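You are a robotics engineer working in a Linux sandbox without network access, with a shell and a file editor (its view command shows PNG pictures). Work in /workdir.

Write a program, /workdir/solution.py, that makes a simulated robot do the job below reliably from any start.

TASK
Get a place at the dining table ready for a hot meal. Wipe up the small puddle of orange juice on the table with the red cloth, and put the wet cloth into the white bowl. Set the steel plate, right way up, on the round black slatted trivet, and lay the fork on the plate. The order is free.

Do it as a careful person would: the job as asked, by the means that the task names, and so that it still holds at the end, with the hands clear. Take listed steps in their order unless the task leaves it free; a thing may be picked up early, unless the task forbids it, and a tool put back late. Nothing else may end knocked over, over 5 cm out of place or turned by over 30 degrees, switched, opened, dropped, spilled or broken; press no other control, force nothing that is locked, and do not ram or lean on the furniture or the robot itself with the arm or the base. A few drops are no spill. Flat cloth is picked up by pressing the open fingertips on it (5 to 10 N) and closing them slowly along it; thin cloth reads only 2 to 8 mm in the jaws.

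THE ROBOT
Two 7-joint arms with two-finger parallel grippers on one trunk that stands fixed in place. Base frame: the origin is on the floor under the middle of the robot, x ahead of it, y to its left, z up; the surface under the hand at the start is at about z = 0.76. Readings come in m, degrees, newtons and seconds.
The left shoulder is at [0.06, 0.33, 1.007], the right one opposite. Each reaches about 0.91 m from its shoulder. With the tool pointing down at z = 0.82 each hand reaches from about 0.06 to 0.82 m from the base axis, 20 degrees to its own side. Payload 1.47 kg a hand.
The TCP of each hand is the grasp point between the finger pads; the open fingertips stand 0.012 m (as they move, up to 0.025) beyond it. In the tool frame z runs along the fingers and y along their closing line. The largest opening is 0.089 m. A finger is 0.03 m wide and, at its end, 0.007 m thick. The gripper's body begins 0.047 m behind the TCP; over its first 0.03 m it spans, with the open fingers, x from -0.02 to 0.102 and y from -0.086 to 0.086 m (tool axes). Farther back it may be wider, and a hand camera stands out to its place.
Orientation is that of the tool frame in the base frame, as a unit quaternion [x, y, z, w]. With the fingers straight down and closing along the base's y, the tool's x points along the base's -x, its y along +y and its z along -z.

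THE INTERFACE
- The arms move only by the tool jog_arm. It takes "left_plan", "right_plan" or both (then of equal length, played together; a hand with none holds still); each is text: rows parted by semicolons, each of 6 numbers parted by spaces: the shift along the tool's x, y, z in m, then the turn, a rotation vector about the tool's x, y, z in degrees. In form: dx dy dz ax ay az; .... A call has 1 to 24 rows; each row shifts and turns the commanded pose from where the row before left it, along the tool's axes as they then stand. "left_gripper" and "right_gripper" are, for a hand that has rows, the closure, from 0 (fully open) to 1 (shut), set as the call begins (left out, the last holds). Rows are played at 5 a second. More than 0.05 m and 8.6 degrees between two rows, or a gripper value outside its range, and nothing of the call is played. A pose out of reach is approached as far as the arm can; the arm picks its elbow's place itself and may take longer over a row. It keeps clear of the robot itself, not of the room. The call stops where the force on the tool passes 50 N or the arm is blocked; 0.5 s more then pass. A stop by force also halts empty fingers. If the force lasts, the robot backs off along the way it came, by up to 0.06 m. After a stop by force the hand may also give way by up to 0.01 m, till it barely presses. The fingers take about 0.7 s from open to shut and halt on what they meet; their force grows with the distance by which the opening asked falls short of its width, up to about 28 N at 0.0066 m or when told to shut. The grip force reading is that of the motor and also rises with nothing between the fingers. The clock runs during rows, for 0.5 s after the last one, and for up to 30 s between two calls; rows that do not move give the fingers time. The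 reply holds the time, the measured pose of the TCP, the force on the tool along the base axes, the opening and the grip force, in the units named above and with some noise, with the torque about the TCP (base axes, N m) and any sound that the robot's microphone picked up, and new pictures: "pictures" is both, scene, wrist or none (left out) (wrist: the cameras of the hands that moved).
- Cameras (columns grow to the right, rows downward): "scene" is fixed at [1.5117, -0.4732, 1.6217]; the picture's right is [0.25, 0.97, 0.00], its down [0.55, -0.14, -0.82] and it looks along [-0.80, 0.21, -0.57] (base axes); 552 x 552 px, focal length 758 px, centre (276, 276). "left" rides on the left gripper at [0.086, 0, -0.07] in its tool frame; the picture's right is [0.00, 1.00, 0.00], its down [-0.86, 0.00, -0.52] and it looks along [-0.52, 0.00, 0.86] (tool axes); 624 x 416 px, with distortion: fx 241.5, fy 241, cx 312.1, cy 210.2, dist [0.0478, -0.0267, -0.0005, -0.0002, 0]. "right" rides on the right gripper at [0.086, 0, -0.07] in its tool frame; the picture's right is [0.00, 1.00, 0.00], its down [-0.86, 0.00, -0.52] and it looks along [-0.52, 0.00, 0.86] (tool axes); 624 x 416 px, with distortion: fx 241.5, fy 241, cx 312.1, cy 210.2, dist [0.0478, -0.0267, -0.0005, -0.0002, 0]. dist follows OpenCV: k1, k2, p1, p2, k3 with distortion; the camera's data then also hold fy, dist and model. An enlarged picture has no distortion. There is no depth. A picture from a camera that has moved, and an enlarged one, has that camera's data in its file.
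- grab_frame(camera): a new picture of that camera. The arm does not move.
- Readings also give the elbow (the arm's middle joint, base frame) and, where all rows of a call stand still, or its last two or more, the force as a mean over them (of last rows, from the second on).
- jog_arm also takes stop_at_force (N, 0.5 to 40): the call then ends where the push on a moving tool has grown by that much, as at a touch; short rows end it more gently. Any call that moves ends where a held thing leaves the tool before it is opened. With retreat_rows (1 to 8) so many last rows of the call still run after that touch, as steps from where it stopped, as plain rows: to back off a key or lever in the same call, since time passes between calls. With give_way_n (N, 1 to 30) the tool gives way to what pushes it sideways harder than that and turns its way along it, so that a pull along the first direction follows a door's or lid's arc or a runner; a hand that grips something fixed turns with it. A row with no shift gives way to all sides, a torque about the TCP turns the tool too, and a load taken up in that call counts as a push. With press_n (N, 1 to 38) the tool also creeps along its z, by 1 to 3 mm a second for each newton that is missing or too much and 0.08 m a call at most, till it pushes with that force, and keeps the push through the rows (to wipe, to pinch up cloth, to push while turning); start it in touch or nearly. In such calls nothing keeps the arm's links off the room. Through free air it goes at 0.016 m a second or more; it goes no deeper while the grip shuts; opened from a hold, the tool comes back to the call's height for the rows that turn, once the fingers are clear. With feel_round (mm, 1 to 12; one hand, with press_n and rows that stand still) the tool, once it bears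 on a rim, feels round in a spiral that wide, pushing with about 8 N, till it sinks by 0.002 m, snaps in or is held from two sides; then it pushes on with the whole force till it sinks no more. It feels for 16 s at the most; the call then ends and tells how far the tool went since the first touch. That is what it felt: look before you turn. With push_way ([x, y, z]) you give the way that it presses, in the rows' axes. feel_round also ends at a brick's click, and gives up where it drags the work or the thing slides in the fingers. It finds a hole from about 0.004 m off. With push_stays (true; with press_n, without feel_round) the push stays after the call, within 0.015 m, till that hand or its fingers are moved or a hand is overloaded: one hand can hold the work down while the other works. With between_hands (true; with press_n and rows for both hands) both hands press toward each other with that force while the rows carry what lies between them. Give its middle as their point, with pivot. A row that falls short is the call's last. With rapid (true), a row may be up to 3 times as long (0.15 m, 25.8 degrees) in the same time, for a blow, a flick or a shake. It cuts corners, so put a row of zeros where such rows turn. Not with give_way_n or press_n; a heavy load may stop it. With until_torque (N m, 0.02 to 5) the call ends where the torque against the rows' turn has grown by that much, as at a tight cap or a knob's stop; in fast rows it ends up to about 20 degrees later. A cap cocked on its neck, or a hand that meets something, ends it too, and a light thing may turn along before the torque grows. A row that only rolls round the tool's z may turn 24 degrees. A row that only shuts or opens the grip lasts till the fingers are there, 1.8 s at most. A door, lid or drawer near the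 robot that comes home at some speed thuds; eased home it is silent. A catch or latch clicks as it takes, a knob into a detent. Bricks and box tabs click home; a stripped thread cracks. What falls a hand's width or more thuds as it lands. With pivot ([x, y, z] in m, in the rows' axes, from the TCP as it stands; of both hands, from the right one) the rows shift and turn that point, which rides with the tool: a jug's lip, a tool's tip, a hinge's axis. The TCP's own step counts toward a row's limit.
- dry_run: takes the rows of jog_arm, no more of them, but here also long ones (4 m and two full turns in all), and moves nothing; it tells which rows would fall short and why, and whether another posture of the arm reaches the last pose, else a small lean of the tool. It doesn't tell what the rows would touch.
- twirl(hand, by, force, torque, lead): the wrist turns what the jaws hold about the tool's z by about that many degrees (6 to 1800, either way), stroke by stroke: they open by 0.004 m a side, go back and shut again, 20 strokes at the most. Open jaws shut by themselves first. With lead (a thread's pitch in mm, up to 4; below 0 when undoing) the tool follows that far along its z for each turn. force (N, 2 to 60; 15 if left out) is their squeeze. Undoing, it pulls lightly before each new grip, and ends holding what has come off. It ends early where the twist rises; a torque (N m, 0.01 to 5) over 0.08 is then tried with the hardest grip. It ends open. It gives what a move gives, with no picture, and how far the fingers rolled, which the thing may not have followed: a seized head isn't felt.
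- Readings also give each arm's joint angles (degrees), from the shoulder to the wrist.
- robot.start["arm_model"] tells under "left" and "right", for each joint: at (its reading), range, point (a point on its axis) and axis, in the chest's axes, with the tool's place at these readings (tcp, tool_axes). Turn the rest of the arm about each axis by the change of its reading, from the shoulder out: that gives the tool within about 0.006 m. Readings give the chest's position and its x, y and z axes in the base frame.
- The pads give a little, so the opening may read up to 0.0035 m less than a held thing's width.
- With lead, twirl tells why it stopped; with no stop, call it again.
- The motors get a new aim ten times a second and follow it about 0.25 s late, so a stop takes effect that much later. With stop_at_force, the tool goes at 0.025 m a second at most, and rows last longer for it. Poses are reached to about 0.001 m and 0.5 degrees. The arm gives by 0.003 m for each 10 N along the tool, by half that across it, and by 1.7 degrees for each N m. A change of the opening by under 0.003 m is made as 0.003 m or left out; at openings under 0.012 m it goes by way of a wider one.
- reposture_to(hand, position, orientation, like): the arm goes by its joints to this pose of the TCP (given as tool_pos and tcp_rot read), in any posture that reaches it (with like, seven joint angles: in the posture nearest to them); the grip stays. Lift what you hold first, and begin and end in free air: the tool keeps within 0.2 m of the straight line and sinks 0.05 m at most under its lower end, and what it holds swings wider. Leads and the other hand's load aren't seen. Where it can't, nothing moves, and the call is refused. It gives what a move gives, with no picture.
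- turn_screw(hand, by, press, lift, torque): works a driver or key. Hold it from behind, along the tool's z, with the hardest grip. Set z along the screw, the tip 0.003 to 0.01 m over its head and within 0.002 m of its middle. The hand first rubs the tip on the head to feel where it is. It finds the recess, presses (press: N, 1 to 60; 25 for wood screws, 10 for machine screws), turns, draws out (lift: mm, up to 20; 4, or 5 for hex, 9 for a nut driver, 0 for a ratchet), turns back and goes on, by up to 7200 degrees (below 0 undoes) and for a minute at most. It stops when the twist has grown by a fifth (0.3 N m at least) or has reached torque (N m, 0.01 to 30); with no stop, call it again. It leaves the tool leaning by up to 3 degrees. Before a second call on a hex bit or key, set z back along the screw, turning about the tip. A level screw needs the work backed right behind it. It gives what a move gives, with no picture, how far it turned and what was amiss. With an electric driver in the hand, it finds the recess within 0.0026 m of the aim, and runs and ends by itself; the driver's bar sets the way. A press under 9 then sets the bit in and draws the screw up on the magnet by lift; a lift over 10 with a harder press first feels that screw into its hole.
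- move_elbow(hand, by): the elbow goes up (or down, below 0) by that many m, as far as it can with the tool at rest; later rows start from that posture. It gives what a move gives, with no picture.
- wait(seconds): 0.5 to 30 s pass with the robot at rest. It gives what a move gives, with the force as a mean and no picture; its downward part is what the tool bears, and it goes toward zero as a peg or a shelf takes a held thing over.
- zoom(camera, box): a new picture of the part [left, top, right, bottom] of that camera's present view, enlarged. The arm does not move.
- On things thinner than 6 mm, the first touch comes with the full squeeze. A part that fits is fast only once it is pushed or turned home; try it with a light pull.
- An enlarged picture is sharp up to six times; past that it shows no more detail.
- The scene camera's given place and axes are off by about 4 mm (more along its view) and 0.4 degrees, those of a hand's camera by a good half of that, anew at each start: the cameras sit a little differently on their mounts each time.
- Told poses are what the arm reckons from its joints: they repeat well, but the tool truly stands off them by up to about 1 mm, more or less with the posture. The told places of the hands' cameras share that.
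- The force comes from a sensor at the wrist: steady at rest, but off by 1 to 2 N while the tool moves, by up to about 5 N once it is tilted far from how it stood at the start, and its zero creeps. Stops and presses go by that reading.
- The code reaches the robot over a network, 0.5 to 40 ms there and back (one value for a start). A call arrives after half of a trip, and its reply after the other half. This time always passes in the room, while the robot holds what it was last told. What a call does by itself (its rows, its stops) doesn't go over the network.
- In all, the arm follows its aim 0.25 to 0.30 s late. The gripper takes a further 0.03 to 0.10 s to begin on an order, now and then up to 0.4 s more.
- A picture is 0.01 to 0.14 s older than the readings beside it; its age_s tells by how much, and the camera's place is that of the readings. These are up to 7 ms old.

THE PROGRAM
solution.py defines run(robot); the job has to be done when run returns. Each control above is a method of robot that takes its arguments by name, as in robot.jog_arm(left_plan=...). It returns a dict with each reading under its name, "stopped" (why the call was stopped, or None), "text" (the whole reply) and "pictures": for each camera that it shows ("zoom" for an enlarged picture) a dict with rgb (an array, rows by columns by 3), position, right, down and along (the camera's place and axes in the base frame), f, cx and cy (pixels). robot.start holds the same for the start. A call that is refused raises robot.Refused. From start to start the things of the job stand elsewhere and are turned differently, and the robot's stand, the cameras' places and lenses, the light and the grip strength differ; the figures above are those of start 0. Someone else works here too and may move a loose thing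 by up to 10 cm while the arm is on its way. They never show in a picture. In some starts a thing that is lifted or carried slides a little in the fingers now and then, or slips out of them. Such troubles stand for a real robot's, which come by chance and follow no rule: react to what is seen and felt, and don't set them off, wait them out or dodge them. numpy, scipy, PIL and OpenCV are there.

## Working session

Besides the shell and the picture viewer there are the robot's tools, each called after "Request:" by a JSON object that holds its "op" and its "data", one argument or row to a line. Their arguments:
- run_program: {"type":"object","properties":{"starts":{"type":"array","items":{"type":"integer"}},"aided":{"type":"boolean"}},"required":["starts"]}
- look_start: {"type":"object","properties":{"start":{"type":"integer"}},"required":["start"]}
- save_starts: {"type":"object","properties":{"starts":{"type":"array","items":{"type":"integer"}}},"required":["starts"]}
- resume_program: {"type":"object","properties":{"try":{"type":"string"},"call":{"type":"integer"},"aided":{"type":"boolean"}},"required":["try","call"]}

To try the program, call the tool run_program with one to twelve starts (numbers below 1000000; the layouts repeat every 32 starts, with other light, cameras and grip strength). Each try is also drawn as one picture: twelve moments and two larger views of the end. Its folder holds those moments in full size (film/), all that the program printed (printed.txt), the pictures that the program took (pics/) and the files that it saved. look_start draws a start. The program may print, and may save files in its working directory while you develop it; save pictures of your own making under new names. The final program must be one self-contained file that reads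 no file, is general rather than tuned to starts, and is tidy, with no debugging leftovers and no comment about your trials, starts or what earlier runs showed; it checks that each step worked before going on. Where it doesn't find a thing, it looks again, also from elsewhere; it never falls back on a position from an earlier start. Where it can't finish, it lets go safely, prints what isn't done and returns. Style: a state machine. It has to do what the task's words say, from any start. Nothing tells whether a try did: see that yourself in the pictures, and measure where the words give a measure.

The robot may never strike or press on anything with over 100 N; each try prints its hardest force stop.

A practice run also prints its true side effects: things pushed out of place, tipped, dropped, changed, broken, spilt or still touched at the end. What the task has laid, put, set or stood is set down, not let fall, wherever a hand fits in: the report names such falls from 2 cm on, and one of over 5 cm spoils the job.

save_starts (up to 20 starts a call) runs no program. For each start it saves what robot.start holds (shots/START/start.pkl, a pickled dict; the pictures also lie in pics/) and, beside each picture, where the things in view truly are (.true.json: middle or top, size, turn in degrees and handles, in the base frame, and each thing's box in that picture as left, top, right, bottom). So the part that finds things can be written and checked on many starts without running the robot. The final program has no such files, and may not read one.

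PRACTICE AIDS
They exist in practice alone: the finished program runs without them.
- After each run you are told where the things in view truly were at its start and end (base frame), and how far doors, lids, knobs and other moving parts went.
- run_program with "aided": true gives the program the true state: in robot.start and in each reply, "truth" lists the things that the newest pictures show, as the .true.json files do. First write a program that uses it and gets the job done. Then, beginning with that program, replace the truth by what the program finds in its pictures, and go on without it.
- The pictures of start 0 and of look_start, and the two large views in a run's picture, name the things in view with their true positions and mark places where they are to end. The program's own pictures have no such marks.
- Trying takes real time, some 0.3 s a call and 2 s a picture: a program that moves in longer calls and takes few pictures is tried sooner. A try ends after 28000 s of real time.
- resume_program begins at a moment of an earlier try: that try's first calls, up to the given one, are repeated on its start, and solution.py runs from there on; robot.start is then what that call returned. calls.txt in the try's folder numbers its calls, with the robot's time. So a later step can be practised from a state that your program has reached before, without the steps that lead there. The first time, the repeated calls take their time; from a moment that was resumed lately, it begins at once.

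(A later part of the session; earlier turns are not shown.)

```bash
cd /workdir && cat dev/t49.py; cat dev/t50.py; cat src/f_scene.py
```

```text
from t42 import *
import common, time
from multiprocessing import Pool
L=[]
common.debug=lambda *a:L.append(a)
def cases():
    for d in sorted(glob.glob('runs/0*')):
        if d[5:8] not in('016','017','018','023','027','033','042','043','044','045','046','047'): continue
        fs=sorted(glob.glob(d+'/pics/*.png'),key=lambda f:int(os.path.basename(f).split('_')[0]))
        num=[int(os.path.basename(f).split('_')[0]) for f in fs]; cam=[os.path.basename(f)[:-4].split('_')[1] for f in fs]
        t=truth(int(d[14:])%32); 
        for i in range(2,len(fs)):
            if cam[i]=='zoom' and cam[i-1] in('left','right') and num[i-2]<num[i-1]-1 and 40<num[i]<62:
                yield d[5:],'table',fs[i],t; break
        z=[f for f,c in zip(fs,cam) if c=='zoom']
        yield d[5:],'plate',z[-1],t
def balls_for(f):
    pos=np.array(json.load(open(f[:-4]+'.json'))['position']); k=int(os.path.basename(f).split('_')[0])
    for j in range(k-1,k-10,-1):
        for cam in('left','right'):
            g=os.path.dirname(f)+f'/{j:03d}_{cam}.json'
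            if os.path.exists(g):
                pic=json.load(open(g))
                if np.linalg.norm(np.array(pic['position'])-pos)<0.02:
                    p,R=tool(pic); return np.vstack([placed(finger_balls(0.021),p,R),placed(gripper_balls(0.021),p,R)])
    return np.zeros((0,4))
def one(c):
    n,kind,f,t=c
    v=View(loadpic(f),'left',balls_for(f)); tv=np.array(t['trivet']['centre']); rough=at(tv,0.803)
    pl=fit_rim([v],rough,circle(PLATE.radius)) if kind=='plate' else rough
    near=at(t['fork']['centre'],TABLE) if kind=='table' else pl
    del L[:]; t0=time.process_time(); fk=find_fork(v,near,0.1,pl); dt=time.process_time()-t0
    sc=[round(l[5],2) for l in L if l[0]=='fit']
    if fk is None: return n,kind,None,None,sc,dt
    return n,kind,round(gap(fk.centre,near)*1000),round((fk.angle-t['fork']['yaw']+180)%360-180) if kind=='table' else round(fk.angle)%360,sc,dt
if __name__=='__main__':
    with Pool(os.cpu_count()) as p: R=p.map(one,list(cases()))
    pickle.dump(R,open(sys.argv[1],'wb'))
    for kind in('table','plate'):
        r=[x for x in R if x[1]==kind]; ok=[x for x in r if x[2] is not None and x[2]<(12 if kind=='table' else 35) and (kind=='plate' or abs(x[3])<6)]
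        print(kind,len(ok),'of',len(r),'scores',np.percentile([x[4][-1] for x in ok],[0,5,50]),'time',np.mean([x[5] for x in r]).round(2))
        for x in r:
            if x not in ok: print('   ',x[:5])
from t49 import *
ims=[]
for c in cases():
    if (c[0],c[1]) in (('047_start371','table'),('043_start357','table'),('017_start209','plate'),('027_start325','plate'),('017_start211','plate'),('023_start273','table')):
        n,kind,f,t=c; v=View(loadpic(f),'left',balls_for(f)); pl=at(t['trivet']['centre'],0.803); near=at(t['fork']['centre'],TABLE) if kind=='table' else pl
        print(n,find_tines(v,at(near,0.795),0.1+FORK_HALF))
        fk=find_fork(v,near,0.1,pl); im=u8(v.rgb).copy()
        if fk:
            o=fork_outlines(np.array([[*fk.centre[:2],fk.angle]]),pl,0)[0]
            for q,s in zip(v.project(o),v.sees(o)): cv2.circle(im,tuple(int(x) for x in q),1,(255,0,0) if s else (0,0,255),-1)
        cv2.putText(im,n,(5,15),0,0.5,(0,255,0),1); ims.append(im)
mont(ims,'dev/m.png',3,0.8)


# ---------------------------------------------------------------- what is known of the table

SEARCH_SPOTS = ((0.60, -0.15), (0.60, 0.12), (0.58, -0.45), (0.84, -0.20), (0.80, 0.10),
                (0.38, -0.15))


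class Obstacles:
    """Upright shapes on the table, each as its height and a map of distances to it."""

    def __init__(self, grid, shapes):
        self.grid = grid
        self.maps = [(height, ndimage.distance_transform_edt(~mask) * grid.cell)
                     for mask, height in shapes if mask.any()]

    def distances(self, points):
        cells = tuple(self.grid.cells(points).T)
        return [(height, distance[cells]) for height, distance in self.maps]

    def clearance(self, balls):
        return min(((np.hypot(beside, np.maximum(0, balls[:, 2] - TABLE - height))
                     - balls[:, 3]).min() for height, beside in self.distances(balls)), default=1.0)

    def tallest(self, start, end, radius):
        """The height of the tallest shape within `radius` of a straight way."""
        way = np.linspace(start[:2], end[:2], 20)
        return max((h for h, beside in self.distances(way) if beside.min() < radius), default=0.0)


class Scene:
    """Where the things are.  Round things are given by the centre of their rim."""

    def __init__(self, rig):
        self.rig = rig
        self.grid = Grid(*WORK_AREA, 0.005)
        self.plate = self.trivet = self.bowl = self.fork = self.cloth = self.puddle = None
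        self.plate_slope = np.zeros(2)
        self.fork_hint = self.spill = None
        self.table_dry = self.cloth_in_bowl = False
        self.top = self.clutter = None

    @property
    def plate_on_trivet(self):
        return (self.plate is not None and self.trivet is not None
                and gap(self.plate, self.trivet) < (0.035 if self.fork_on_plate else 0.02))

    @property
    def fork_on_plate(self):
        return (self.plate is not None and self.fork is not None
                and gap(self.fork.centre, self.plate) < 0.05)

    @property
    def cloth_at_bowl(self):
        return (self.bowl is not None and self.cloth is not None
                and gap(self.cloth.centre, self.bowl) < 0.15)

    def survey(self):
        """Find everything anew, looking from more places while something is missing."""
        self.rig.park()
        views = self.rig.look_all()
        self.check_spill(views)
        self.fork = None
        self.take_in(views, views)
        if self.fork is None and self.fork_hint is not None:
            self.inspect_fork()
        for spot in SEARCH_SPOTS:
            things = self.plate, self.trivet, self.bowl, self.fork, self.cloth, self.spill
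            if all(thing is not None for thing in things):
                break
            view = self.rig.look_closely(at(spot, TABLE), 0.35)
            if view is not None:
                views.append(view)
                self.take_in(views, [view])
        self.map_table(views)
        self.check_bowl()

    def take_in(self, views, fresh):
        """Update the places from the views; only the fresh ones can be enlarged."""
        self.find_plate(views)
        self.find_bowl(views)
        grid = Grid(*WORK_AREA, 0.003)
        cloths = filter(None, (find_cloth(view, grid) for view in views))
        self.cloth = max(cloths, key=lambda c: c[1] ** 2 * c[0].area, default=[None])[0]
        if self.spill is None:
            self.spill = self.puddle = find_puddle(views)
        if self.fork is None:
            self.spot_fork(fresh)

    def find_plate(self, views, near=None):
        """Find the plate and the trivet, which may lie partly or wholly under it."""
        found = [find_round(views, PLATE, lift, near=near) for lift in (0, TRIVET.height)]
        rough, score = max(found, key=lambda each: each[1])
        if score < 0.3:
            self.plate = None
            return
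        debug("rough plate", rough, score)
        if not self.find_trivet(views, rough) and near is None and self.trivet is not None:
            self.trivet = self.trivet if gap(self.trivet, rough) < 0.2 else None
        rough, self.plate_slope = settle_plate(views, rough, self.trivet)
        self.plate = fit_rim(views, rough, circle(PLATE.radius, self.plate_slope))

    def find_trivet(self, views, plate):
        """Look for the trivet on the table top, near its last place if there is one."""
        views = [view.past(plate, PLATE.radius + 0.01) for view in views]
        rough, score = find_round(views, TRIVET, near=self.trivet)
        debug('rough trivet', rough, score)
        on_table = self.top is None or (self.top & self.grid.mask([rough])).any()
        if score < 0.33 or not on_table:
            return False
        self.trivet = fit_rim(views, rough, circle(TRIVET.radius))
        return True

    def find_bowl(self, views, near=None):
        rounds = (self.plate, PLATE.radius), (self.trivet, TRIVET.radius)
        others = [(centre, radius) for centre, radius in rounds if centre is not None]
        rough, score = find_round(views, BOWL, others=others, near=near)
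        debug("rough bowl", rough, score)
        self.bowl = fit_rim(views, rough, circle(BOWL.radius)) if score > 0.25 else None

    def spot_fork(self, views):
        """Enlarge the fork's last place, then whatever looks like cutlery, till tines show."""
        def places():
            if self.fork_hint is not None:
                yield from ((view, self.fork_hint, 0.1) for view in views)
            for view in views:
                yield from ((view, stick, 0.025) for stick in find_sticks(view))

        self.fork = None
        for view, place, reach in places():
            if view.sees(place + circle(0.08)).mean() > 0.7:
                close = self.rig.zoom(view, place, 0.11 + reach)
                self.fork = find_fork(close, place, reach, self.plate)
                if self.fork is not None:
                    self.fork_hint = self.fork.centre
                    return

    def inspect_fork(self):
        """Look from close above at the fork's last place, where it may also lie on its side."""
        view = self.rig.look_closely(self.fork_hint, 0.27)
        if view is None:
            return
        self.spot_fork([view])
        for place in [] if self.fork else [*find_sticks(view), self.plate]:
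            if place is not None and gap(place, self.fork_hint) < 0.12:
                self.fork = self.fork or find_fork_on_side(view, place, self.plate)

    def cloth_unmoved(self, views):
        """Whether the views still show red where the cloth lay."""
        place = self.grid.shrink(self.grid.mask(self.cloth.points), 0.01)
        flat = [view.from_above(self.grid, TABLE + 0.012) for view in views]
        rgb, seen = map(np.array, zip(*flat))
        debug("still", share(is_red(rgb), seen & place), [round(share(is_red(r), s & place),2) for r,s in zip(rgb,seen)], (seen&place).sum(axis=(1,2)))
        return not (seen & place).any() or share(is_red(rgb), seen & place) > 0.7

    def check_spill(self, views):
        """Look for juice, enlarged, in those fresh views in which the puddle's place is bare."""
        if self.spill is None:
            return
        place = at(self.spill.centre, TABLE)
        grid = Grid.around(place, 0.15, 0.0015)
        spot, clear = grid.grow(grid.mask(self.spill.points), 0.01), []
        for view in views:
            rgb, seen = view.from_above(grid, TABLE)
            bare = share(seen & (rgb.mean(axis=-1) > 0.5) & ~is_red(rgb), spot)
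            debug("bare", view.camera, bare)
            if bare > 0.9:
                clear.append(self.rig.zoom(view, place, 0.15))
        left = [patch for view in clear for patch in find_juice(view, grid, 0.00005)
                if gap(patch.centre, place) < 0.1]
        if clear:
            self.table_dry = not left
            self.puddle = max(left, key=lambda patch: patch.area, default=self.puddle)

    def check_bowl(self):
        """If the cloth is at the bowl, look from above whether it is all inside."""
        self.cloth_in_bowl = False
        view = self.rig.look_closely(self.bowl, 0.28) if self.cloth_at_bowl else None
        if view is not None:
            grid = Grid.around(self.bowl, 0.2, 0.002)
            rgb, seen = view.from_above(grid, self.bowl[2])
            red = grid.grow(grid.shrink(is_red(rgb) & seen, 0.003), 0.003)
            self.cloth_in_bowl = share(grid.distance(self.bowl) < BOWL.radius + 0.012, red) > 0.9

    def shapes(self):
        """The known things by name: where each stands, and how tall it is."""
        grid, shapes = self.grid, {}
        for thing, centre in (PLATE, self.plate), (TRIVET, self.trivet), (BOWL, self.bowl):
            if centre is not None:
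                shapes[thing.name] = grid.distance(centre) < thing.radius, centre[2] - TABLE
        if self.fork is not None:
            line = np.linspace(-0.09, 0.09, 40)[:, None] * heading(self.fork.angle)
            shapes["fork"] = grid.grow(grid.mask(self.fork.centre + line), 0.01), 0.022
        if self.cloth is not None:
            shapes["cloth"] = grid.mask(self.cloth.points), 0.04
        return shapes

    def map_table(self, views):
        """Outline the table top, and mark what else stands on it."""
        grid = self.grid
        flat = [view.from_above(grid, TABLE) for view in views]
        bare = sum(seen & is_table(rgb) for rgb, seen in flat)
        looks = sum(seen for _, seen in flat)
        top = max(patches((bare > 0) & (2 * bare >= looks), grid, 0.0), key=np.sum)
        hull = cv2.convexHull(cv2.findNonZero(top.astype(np.uint8)))
        self.top = cv2.fillConvexPoly(np.zeros(grid.shape, np.uint8), hull, 1) > 0
        clutter = grid.shrink(self.top, 0.01) & (looks > 0) & (bare == 0)
        known = [mask for mask, _ in self.shapes().values()]
        for mask in known + ([] if self.spill is None else [grid.mask(self.spill.points)]):
            clutter &= ~grid.grow(mask, 0.03)
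        self.clutter = grid.grow(grid.shrink(clutter, 0.005), 0.005)

    def obstacles(self, *left_out):
        """What a hand has to avoid; a chair is taken to stand at the edge by the trivet."""
        shapes = {**self.shapes(), "clutter": (self.clutter, 0.06)}
        if self.trivet is not None:
            off_table = ~self.grid.grow(self.top, 0.02)
            shapes["chair"] = off_table & (self.grid.distance(self.trivet) < 0.27), 0.25
        return Obstacles(self.grid, [s for name, s in shapes.items() if name not in left_out])
```

```bash
cd /workdir && cat src/a_head.py src/b_vision.py src/c_outline.py
```

```text
"""Get a place at the dining table ready for a hot meal.

The steel plate goes on the trivet and the fork on the plate; the puddle is wiped up with
the red cloth, which then goes into the bowl.  A state machine runs these steps.  Each step
looks just before it acts and again afterwards, and is repeated if it has not worked.
Lengths are in metres, in the robot's base frame; angles are in degrees unless noted.
"""
import copy
from collections import Counter, namedtuple
from contextlib import suppress
from itertools import product, starmap

import cv2
import numpy as np
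from scipy import ndimage, signal
from scipy.spatial.transform import Rotation as Rot

UP = np.array([0.0, 0.0, 1.0])
SIDES = ("right", "left")
TABLE = 0.76
WORK_AREA = ((0.15, -0.80), (1.15, 0.50))
FULL_OPENING = 0.0887
EMPTY_GRIP = 0.0015
TRAVEL_HEIGHT = TABLE + 0.30                # above the chair backs
# How far the upper arm may dip and swing outward; the left one has a chair back to clear.
SHOULDER_LIMITS = {"right": (85, 175), "left": (54, 38)}
ARM_MARGIN = 0.06                           # the robot lets its arms come no nearer each other

# "contrast" is the step in brightness at the rim; the trivet's tells it from a shadow.
Round = namedtuple("Round", "name radius height contrast")
PLATE = Round("plate", 0.115, 0.026, 0.02)
TRIVET = Round("trivet", 0.090, 0.017, 0.075)
BOWL = Round("bowl", 0.074, 0.067, 0.02)
PLATE_FOOT = 0.072
FORK_HALF = 0.0975


class StepFailed(Exception):
    """A step cannot go on from here; the state machine decides what comes next."""


# ---------------------------------------------------------------- geometry

def unit(v):
    v = np.asarray(v, float)
    return v / np.linalg.norm(v)


def at(xy, z):
    return np.array([xy[0], xy[1], z], float)


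def heading(angle):
    """The level unit vector at this angle from the base's x."""
    return np.array([np.cos(np.radians(angle)), np.sin(np.radians(angle)), 0.0])


def bearing(v):
    return np.degrees(np.arctan2(v[1], v[0]))


def gap(a, b):
    """Distance between two points as seen from above."""
    return float(np.hypot(a[0] - b[0], a[1] - b[1]))


def turn(axis, angle):
    return Rot.from_rotvec(unit(axis) * np.radians(angle)).as_matrix()


def turned(pose, pivot, rotation):
    p, R = pose
    return pivot + rotation @ (p - pivot), rotation @ R


def moved(pose, by):
    return pose[0] + by, pose[1]


def tool_axes(along, camera_side):
    """The tool frame whose fingers point `along`, with the camera toward `camera_side`."""
    z = unit(along)
    x = unit(camera_side - z * (z @ camera_side))
    return np.column_stack([x, np.cross(z, x), z])


def pose_gap(a, b):
    """How far two poses lie apart; a turn of 6 degrees counts as about a centimetre."""
    return np.linalg.norm(a[0] - b[0]) + 0.1 * Rot.from_matrix(a[1].T @ b[1]).magnitude()


def between(start, end, step, turn_step):
    """Evenly spaced poses that lead from one pose (left out) to another."""
    (p0, R0), (p1, R1) = start, end
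    swing = Rot.from_matrix(R0.T @ R1).as_rotvec()
    n = int(np.ceil(max(np.linalg.norm(p1 - p0) / step,
                        np.degrees(np.linalg.norm(swing)) / turn_step, 1.0)))
    return [(p0 + (p1 - p0) * i / n, R0 @ Rot.from_rotvec(swing * i / n).as_matrix())
            for i in range(1, n + 1)]


# ---------------------------------------------------------------- the robot's shape

def tip_reach(opening):
    """How far the fingertips stand beyond the TCP; they swing on a 55 mm link."""
    return float(np.sqrt(0.055 ** 2 - (opening / 2 - 0.0089) ** 2)) - 0.030


def finger_balls(opening):
    """The fingers as balls (x, y, z, radius) in the tool frame."""
    y, tip = opening / 2, tip_reach(opening)
    return np.array([(x, s * (y + 0.005), tip - back, 0.009)
                     for s in (-1, 1) for x in (-0.008, 0.008)
                     for back in (0.008, 0.020, 0.032, 0.044)])


def gripper_balls(opening):
    """Finger links and housing as balls in the tool frame."""
    y, tip = opening / 2, tip_reach(opening)
    links = [(x, s * (y + out), tip - back, r) for s in (-1, 1) for x in (-0.008, 0.008)
             for out, back, r in ((0.014, 0.046, 0.014), (0.022, 0.060, 0.015),
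                                  (0.034, 0.074, 0.016))]
    return np.array(links + [(0, -0.025, -0.088, 0.043), (0, 0.025, -0.088, 0.043),
                             (-0.015, 0, -0.12, 0.05)])


CAMERA_BALLS = np.array([(0.090, 0, -0.076, 0.028), (0.06, 0, -0.11, 0.02)])
CAMERA_PLACE = np.array([0.086, 0.0, -0.07])


def placed(balls, p, R):
    return np.column_stack([p + balls[:, :3] @ R.T, balls[:, 3]])


class Kinematics:
    """One arm's joint model, in the base frame; joint angles are in radians."""

    def __init__(self, start, side):
        model = start["arm_model"][side]
        origin, chest = np.array(start["chest position"]), np.array(start["chest axes"])
        self.zero = np.radians(model["at"])
        self.low, self.high = np.radians(model["range"]).T
        self.points = origin + np.array(model["point"]) @ chest
        self.axes = np.array([unit(a) for a in np.array(model["axis"]) @ chest])
        self.tcp = origin + np.array(model["tcp"]) @ chest
        self.tool = Rot.from_matrix((np.array(model["tool_axes"]) @ chest).T).as_matrix()
        self.shoulder = self.points[0]
        self.cross = np.array([np.cross(np.eye(3), a) for a in self.axes])

    def forward(self, q):
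        """TCP position and axes, and each joint's point and axis."""
        d = (q - self.zero)[:, None, None]
        turns = np.eye(3) + np.sin(d) * self.cross + (1 - np.cos(d)) * (self.cross @ self.cross)
        R, t = np.eye(3), np.zeros(3)
        points, axes = np.empty((7, 3)), np.empty((7, 3))
        for i in range(7):
            points[i], axes[i] = R @ self.points[i] + t, R @ self.axes[i]
            R = R @ turns[i]
            t = points[i] - R @ self.points[i]
        return R @ self.tcp + t, R @ self.tool, points, axes

    def solve(self, p, R, q, steps=25):
        """The posture near q that reaches the pose, or None."""
        for _ in range(steps):
            p0, R0, points, axes = self.forward(q)
            error = np.r_[p - p0, 0.3 * Rot.from_matrix(R @ R0.T).as_rotvec()]
            size = np.linalg.norm(error)
            if size < 5e-4:
                return q
            J = np.vstack([np.cross(axes, p0 - points).T, 0.3 * axes.T])
            step = J.T @ np.linalg.solve(J @ J.T + (1e-5 + 0.02 * size) * np.eye(6), error)
            q = q + step * min(1.0, 0.5 / np.abs(step).max())
        return None

    def margin(self, q):
        """Degrees left to the nearest joint limit, or to a stretched elbow."""
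        return np.degrees(min((q - self.low).min(), (self.high - q).min(), q[3] - 0.5))

    def posture(self, p, R):
        """An elbow-up posture for the pose that is clear of the joint limits, or None."""
        wrist = p - 0.2 * R[:, 2] - self.shoulder
        reach = np.hypot(wrist[0], wrist[1])
        if np.linalg.norm(wrist) > 0.74:
            return None
        q = np.array([np.arctan2(wrist[1], wrist[0]) * self.axes[0][2], 2.2 * reach - 0.75,
                      0.0, 2.9 - 2.5 * reach, 0.0, 1.0, 0.0])
        _, R0, _, axes = self.forward(q)
        roll = Rot.from_matrix(R @ R0.T).as_quat(canonical=True)
        q[6] = 2 * np.arctan2(roll[:3] @ axes[6], roll[3])
        q = self.solve(p, R, q, steps=40)
        if q is None:
            return None
        q = (q + np.pi) % (2 * np.pi) - np.pi
        return q if self.margin(q) > 10 else None

    def link_balls(self, q):
        """The arm from the wrist back to the shoulder as balls in the base frame."""
        _, R, points, _ = self.forward(q)
        chain = [points[6], points[6] - 0.097 * R[:, 2], points[5], points[3], self.shoulder]
        return np.array([(*(a + (b - a) * t), 0.058) for a, b in zip(chain, chain[1:])
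                         for t in np.linspace(0, 1, 2 + int(np.linalg.norm(b - a) / 0.07))])

    def stand_balls(self):
        return np.array([(*(self.shoulder - UP * drop), 0.07) for drop in (0, 0.08, 0.16, 0.24)])

    def balls(self, q, opening, with_camera=True):
        p, R = self.forward(q)[:2]
        hand = [finger_balls(opening), gripper_balls(opening)] + [CAMERA_BALLS] * with_camera
        return np.vstack([placed(np.vstack(hand), p, R), self.link_balls(q), self.stand_balls()])

# ---------------------------------------------------------------- pictures

class View:
    """A picture with its camera's data and the parts of the robot that may hide things."""

    def __init__(self, picture, camera, robot_balls):
        self.data, self.camera = picture, camera
        self.balls, self.discs = robot_balls, []
        self.position = np.array(picture["position"], float)
        self.axes = np.array([picture["right"], picture["down"], picture["along"]], float)
        self.rgb = np.asarray(picture["rgb"])[..., :3].astype(np.float32)
        points = Grid(*WORK_AREA, 0.008).points(TABLE)
        colours = self.sample(points)[self.sees(points)]
        if len(colours) < 30:
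            colours = self.rgb.reshape(-1, 3)
        level = colours.min(axis=1)
        white = np.median(colours[level >= np.percentile(level, 60)], axis=0)
        self.rgb /= white + 1e-3
        self.trust = 0.4 if white.min() > 250 else 1.0      # overexposure hides pale things

    def project(self, points):
        """Pixel coordinates; points behind or far beside the camera come out negative."""
        c = self.data
        local = (np.asarray(points, float) - self.position) @ self.axes.T
        depth = np.maximum(local[..., 2], 1e-6)
        x, y = local[..., 0] / depth, local[..., 1] / depth
        outside = x * x + y * y > 2.6
        x, y = np.where(outside, 0.0, x), np.where(outside, 0.0, y)
        if c.get("dist") is not None:
            k1, k2, p1, p2, k3 = c["dist"]
            r2 = x * x + y * y
            gain = 1 + r2 * (k1 + r2 * (k2 + r2 * k3))
            x, y = (x * gain + 2 * p1 * x * y + p2 * (r2 + 2 * x * x),
                    y * gain + 2 * p2 * x * y + p1 * (r2 + 2 * y * y))
        pixels = np.stack([c["cx"] + c["f"] * x, c["cy"] + c.get("fy", c["f"]) * y], axis=-1)
        return np.where(outside[..., None], -100.0, pixels)

    def sees(self, points):
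        """Which points lie in the picture, with no part of the robot in front of them."""
        pixels = self.project(points)
        size = np.array(self.rgb.shape[1::-1])
        seen = ((pixels > 2) & (pixels < size - 2)).all(axis=-1)
        rays = np.asarray(points, float) - self.position
        lengths = np.linalg.norm(rays, axis=-1)
        for ball in self.balls:
            to_ball = ball[:3] - self.position
            tangent = to_ball @ to_ball - (1.08 * ball[3]) ** 2
            if tangent > 0:
                along = rays @ to_ball / lengths
                seen &= (along < np.sqrt(tangent)) | (along > lengths)
        for centre, radius in self.discs:
            crossing = self.position + rays * (centre[2] - self.position[2]) / rays[..., 2:]
            seen &= np.linalg.norm(crossing - centre, axis=-1) > radius
        return seen

    def past(self, centre, radius):
        """The same view, minding that a level disc hides what is behind it."""
        view = copy.copy(self)
        view.discs = self.discs + [(centre, radius)]
        return view

    def sample(self, points, blur=0.0):
        """Colours at a 2-D array of points, scaled so that the table top is about 1."""
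        rgb = cv2.GaussianBlur(self.rgb, (0, 0), blur) if blur > 0.5 else self.rgb
        pixels = (self.project(points) - 0.5).astype(np.float32)
        return cv2.remap(rgb, pixels[..., 0], pixels[..., 1], cv2.INTER_LINEAR,
                         borderMode=cv2.BORDER_REPLICATE)

    def edges(self, blur):
        """The picture's slopes of brightness, as two channels."""
        level = cv2.GaussianBlur(np.log(self.rgb.mean(axis=-1) + 0.1), (0, 0), blur)
        return np.dstack(np.gradient(level)[::-1]) * blur

    def pixel_size(self, point):
        return float(np.linalg.norm(point - self.position)) / self.data["f"]

    def from_above(self, grid, z):
        """The picture laid out on a level plane: its colours, and which cells are seen."""
        points = grid.points(z)
        middle = points[grid.shape[0] // 2, grid.shape[1] // 2]
        rgb = self.sample(points, 0.4 * grid.cell / self.pixel_size(middle))
        coarse = self.sees(points[::3, ::3]).astype(np.uint8)
        seen = cv2.resize(coarse, grid.shape[::-1], interpolation=cv2.INTER_NEAREST)
        return rgb, cv2.erode(seen, np.ones((3, 3), np.uint8)) > 0


class Grid:
    """Square cells over a part of the table; rows run along x and columns along y."""

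    def __init__(self, low, high, cell):
        self.low, self.cell = np.array(low, float), cell
        self.shape = tuple(int(n) for n in np.ceil((np.array(high) - self.low) / cell))

    @classmethod
    def around(cls, point, reach, cell):
        return cls(np.array(point[:2]) - reach, np.array(point[:2]) + reach, cell)

    def place(self, cells):
        return self.low + np.asarray(cells) * self.cell

    def cells(self, points):
        cells = np.round((np.asarray(points)[:, :2] - self.low) / self.cell).astype(int)
        return np.clip(cells, 0, np.array(self.shape) - 1)

    def mask(self, points):
        mask = np.zeros(self.shape, bool)
        mask[tuple(self.cells(points).T)] = True
        return mask

    def points(self, z):
        xy = self.place(np.moveaxis(np.indices(self.shape), 0, -1))
        return np.dstack([xy, np.full(self.shape, z)])

    def distance(self, point):
        return np.linalg.norm(self.points(0.0)[..., :2] - point[:2], axis=-1)

    def disc(self, radius):
        n = 2 * max(1, int(round(radius / self.cell))) + 1
        return cv2.getStructuringElement(cv2.MORPH_ELLIPSE, (n, n))

    def grow(self, mask, by):
        return cv2.dilate(mask.astype(np.uint8), self.disc(by)) > 0

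    def shrink(self, mask, by):
        return cv2.erode(mask.astype(np.uint8), self.disc(by)) > 0


def is_table(rgb):
    level = rgb.mean(axis=-1)
    return (level > 0.55) & (np.ptp(rgb, axis=-1) < 0.17 * level)


def is_red(rgb):
    r, g, b = np.moveaxis(rgb, -1, 0)
    return (r > 1.55 * g + 0.02) & (r > 1.55 * b + 0.02) & (g - b < 0.3 * (r - b))


def is_orange(rgb):
    r, g, b = np.moveaxis(rgb, -1, 0)
    return (r > 0.6) & (r - b > 0.2 * r) & (g - b > 0.25 * (r - b)) & (g - b < 0.75 * (r - b))


def patches(mask, grid, least_area):
    """The connected parts of a mask that are at least this large, each as a mask."""
    count, labels, stats, _ = cv2.connectedComponentsWithStats(mask.astype(np.uint8))
    return [labels == i for i in range(1, count)
            if stats[i, cv2.CC_STAT_AREA] * grid.cell ** 2 >= least_area]


def share(mask, within):
    return float((mask & within).sum()) / max(int(within.sum()), 1)


# ---------------------------------------------------------------- finding round things

def summed(image, kernel):
    return signal.fftconvolve(image, kernel, mode="same")


def rim_evidence(rgb, seen, thing, cell):
    """For each cell: how much of a circle round it is an edge, and how much of it is seen."""
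    level = cv2.GaussianBlur(np.log(rgb.mean(axis=-1) + 0.1), (0, 0), 0.8)
    slope = np.gradient(level, axis=0) + 1j * np.gradient(level, axis=1)
    edges = seen * slope ** 2 / (np.abs(slope) ** 2 + thing.contrast ** 2)
    n = int(thing.radius / cell) + 3
    spokes = np.add.outer(np.arange(-n, n + 1), 1j * np.arange(-n, n + 1))
    ring = np.exp(-0.5 * (np.abs(spokes) - thing.radius / cell) ** 2)
    ring /= ring.sum()
    match = summed(edges, ring * np.exp(-2j * np.angle(spokes))).real
    return match, summed(seen.astype(float), ring)


def face_evidence(rgb, seen, thing, grid):
    """For each cell: how well the disc round it has the thing's shade."""
    level, red = rgb.mean(axis=-1), is_red(rgb)
    if thing is BOWL:
        fits = (level > 0.6) | red
    else:
        fits = (level < 0.45 if thing is TRIVET else level > 0.36) & ~red
    disc = grid.disc(0.9 * thing.radius).astype(float)
    return summed(1.0 * (fits & seen), disc) / (summed(1.0 * seen, disc) + 0.02 * disc.sum())


def find_round(views, thing, lift=0.0, others=(), near=None, reach=0.14):
    """Where the views agree on a rim of the thing's size and height: (its centre, a score)."""
    z = TABLE + lift + thing.height
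    grid = Grid(*WORK_AREA, 0.003) if near is None else Grid.around(near, reach + 0.13, 0.003)
    votes, weight = np.zeros(grid.shape), np.full(grid.shape, 0.3)
    for view in views:
        rgb, seen = view.from_above(grid, z)
        match, visible = rim_evidence(rgb, seen & ~grid.grow(is_red(rgb), 0.003), thing, grid.cell)
        vote = match * np.clip(face_evidence(rgb, seen, thing, grid) / 0.7, 0, 1)
        votes += view.trust * (0.8 * ndimage.maximum_filter(vote, size=5) + 0.2 * vote)
        weight += view.trust * visible
    score = votes / weight
    for centre, radius in others:
        score[grid.distance(centre) < radius + 0.3 * thing.radius] = 0
    if near is not None:
        score[grid.distance(near) > reach] = 0
    best = np.unravel_index(np.argmax(score), grid.shape)
    return at(grid.place(best), z), float(score[best])


# ---------------------------------------------------------------- finding cloth and puddle

Patch = namedtuple("Patch", "centre points area")


def as_patch(mask, grid):
    points = grid.place(np.argwhere(mask))
    return Patch(points.mean(axis=0), points, len(points) * grid.cell ** 2)


def find_cloth(view, grid):
    """The largest red patch that lies on the table, or None."""
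    rgb, seen = view.from_above(grid, TABLE + 0.012)
    red = grid.shrink(grid.grow(is_red(rgb) & seen, 0.005), 0.005)
    table, found = is_table(rgb), []
    for mask in patches(red, grid, 0.003):
        border = grid.grow(mask, 0.035) & ~grid.grow(mask, 0.015)
        if share(table, border & seen) > 0.5 and share(seen, border) > 0.35:
            found.append((as_patch(mask, grid), share(seen, border)))
    return max(found, key=lambda f: f[0].area, default=None)


def find_juice(view, grid, least_area):
    """The smooth orange patches that have bare table round them."""
    rgb, seen = view.from_above(grid, TABLE)
    orange = is_orange(rgb) & seen
    table, found = is_table(rgb), []
    for mask in patches(grid.shrink(grid.grow(orange, 0.006), 0.006), grid, least_area):
        mask = ndimage.binary_fill_holes(mask)
        patch = as_patch(mask, grid)
        border = grid.grow(mask, 0.025) & ~grid.grow(mask, 0.010) & seen
        smooth = share(rgb[..., 0] > 0.6, mask) > 0.95
        if patch.area < 0.008 and smooth and share(table, border) > 0.7:
            found.append(patch)
    return found


def find_puddle(views):
    """The patch of juice that most views show, two at least; or None."""
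    grid = Grid(*WORK_AREA, 0.002)
    found = [find_juice(view, grid, 0.0005) for view in views]
    rated = [(sum(any(gap(patch.centre, other.centre) < 0.03 for other in each) for each in found),
              patch.area, patch) for patch in sum(found, [])]
    return max((r for r in rated if r[0] >= 2), key=lambda r: r[:2], default=[None])[-1]


# ---------------------------------------------------------------- fitting outlines

def outline_match(view, outlines, blur):
    """For chains of points: how much of each lies along edges, and how much is in view."""
    seen = view.sees(outlines[0])
    seen = (seen[1:] & seen[:-1]) / (len(seen) - 1.0)
    slopes = view.edges(max(0.8, blur / view.pixel_size(outlines[0, 0])))
    pixels = view.project(outlines) - 0.5
    middles = (0.5 * (pixels[:, 1:] + pixels[:, :-1])).astype(np.float32)
    links = np.diff(pixels[..., 0] + 1j * pixels[..., 1], axis=1)
    slope = cv2.remap(slopes, middles[..., 0], middles[..., 1], cv2.INTER_LINEAR)
    slope = (slope[..., 0] + 1j * slope[..., 1]) * np.conj(links) / (np.abs(links) + 1e-9)
    return (-(slope ** 2).real / (np.abs(slope) ** 2 + 0.03 ** 2)) @ seen, seen.sum()


def fit_outline(view, outline, trials, jitter):
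    """Starting from trial parameters, those at which `outline` best meets edges, and a score."""
    random = np.random.default_rng(0)
    for blur in (0.0025, 0.0018, 0.0012, 0.0008):
        votes, seen = outline_match(view, outline(trials), blur)
        order = np.argsort(-votes)
        best, score = trials[order[0]], votes[order[0]] / (0.1 + seen)
        trials = np.repeat(trials[order[:20]], 50, axis=0)
        trials[1:] += jitter * random.normal(size=trials[1:].shape)
        jitter = 0.5 * jitter
    return best, float(score)


def scattered(middle, spread, count):
    """Trial parameters round the middle ones, which come first."""
    offsets = np.random.default_rng(0).uniform(-1, 1, (count - 1, len(middle)))
    return np.vstack([middle, middle + spread * offsets])


def circle(radius, slope=(0.0, 0.0)):
    points = radius * np.array([heading(angle) for angle in range(0, 361, 5)])
    points[:, 2] = points[:, :2] @ slope
    return points


def consensus(views, outline, trials, jitter):
    """The mean of what each view fits, and of its score.

    The cameras disagree by some millimetres, so each is fitted alone.  Clear, near and
    steep views count most.
    """
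    fits, weights = [np.r_[trials[0], 0.0]], [1e-6]
    first = outline(trials[:1])[0]
    for view in views:
        seen, ray = view.sees(first).mean(), first.mean(axis=0) - view.position
        if seen > 0.3:
            fits.append(np.r_[fit_outline(view, outline, trials, jitter)])
            weights.append((fits[-1][-1] * seen * unit(ray)[2] / (0.4 + np.linalg.norm(ray))) ** 2)
    mean = np.average(fits, axis=0, weights=weights)
    return mean[:-1], mean[-1]


def fit_rim(views, centre, rim):
    """The centre of a rim near the given one."""
    spread = np.array([0.018, 0.018, 0.0])
    return consensus(views, lambda centres: centres[:, None] + rim,
                     scattered(centre, spread, 1500), spread / 9)[0]


def settle_plate(views, rough, trivet):
    """The centre and slope of the plate's rim: on the table, on the trivet, or tipped on both."""
    if trivet is None or gap(rough, trivet) > 0.25:
        return at(rough, TABLE + PLATE.height), np.zeros(2)
    grid = Grid.around(rough, 0.06, 0.002)
    places = grid.points(0.0).reshape(-1, 3)[:, :2]
    toward = trivet[:2] - places
    apart = np.linalg.norm(toward, axis=1) + 1e-6
    tipped = TRIVET.height / (np.maximum(apart, 0.07) - TRIVET.radius + PLATE_FOOT)
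    rests = (((apart < 0.11) * TRIVET.height, 0.0 * apart, (apart < 0.11) | (apart > 0.15)),
             (tipped * PLATE_FOOT, tipped, (apart > 0.07) & (apart < 0.17)))
    rim, fits = circle(PLATE.radius), []
    for lift, tilt, possible in rests:
        centres = np.column_stack([places, TABLE + PLATE.height + lift])
        slopes = (tilt / apart)[:, None] * toward
        rims = centres[:, None] + rim + (slopes @ rim[:, :2].T)[..., None] * UP
        votes = [outline_match(view, rims, 0.002)[0].reshape(grid.shape) for view in views]
        total = sum(0.8 * ndimage.maximum_filter(v, size=7) + 0.2 * v for v in votes)
        best = np.argmax(total.ravel() * possible)
        fits.append((total.flat[best] * possible[best], centres[best], slopes[best]))
    return max(fits, key=lambda fit: fit[0])[1:]


def fit_held_plate(views, centre, out):
    """The centre that a held plate would have if it were level, and how far its far side hangs."""
    rim = circle(PLATE.radius)
    beyond = PLATE.radius - rim @ out

    def outlines(trials):
        tilt = np.radians(trials[:, 3:])[..., None]
        sag = (1 - np.cos(tilt)) * out - np.sin(tilt) * UP
        return trials[:, None, :3] + rim + beyond[:, None] * sag

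    trials = scattered(np.r_[centre, 8.0], np.array([0.03, 0.03, 0.003, 20.0]), 8000)
    best, score = consensus(views, outlines, trials, np.array([0.003, 0.003, 0.001, 1.5]))
    return best[:3], best[3], score
```

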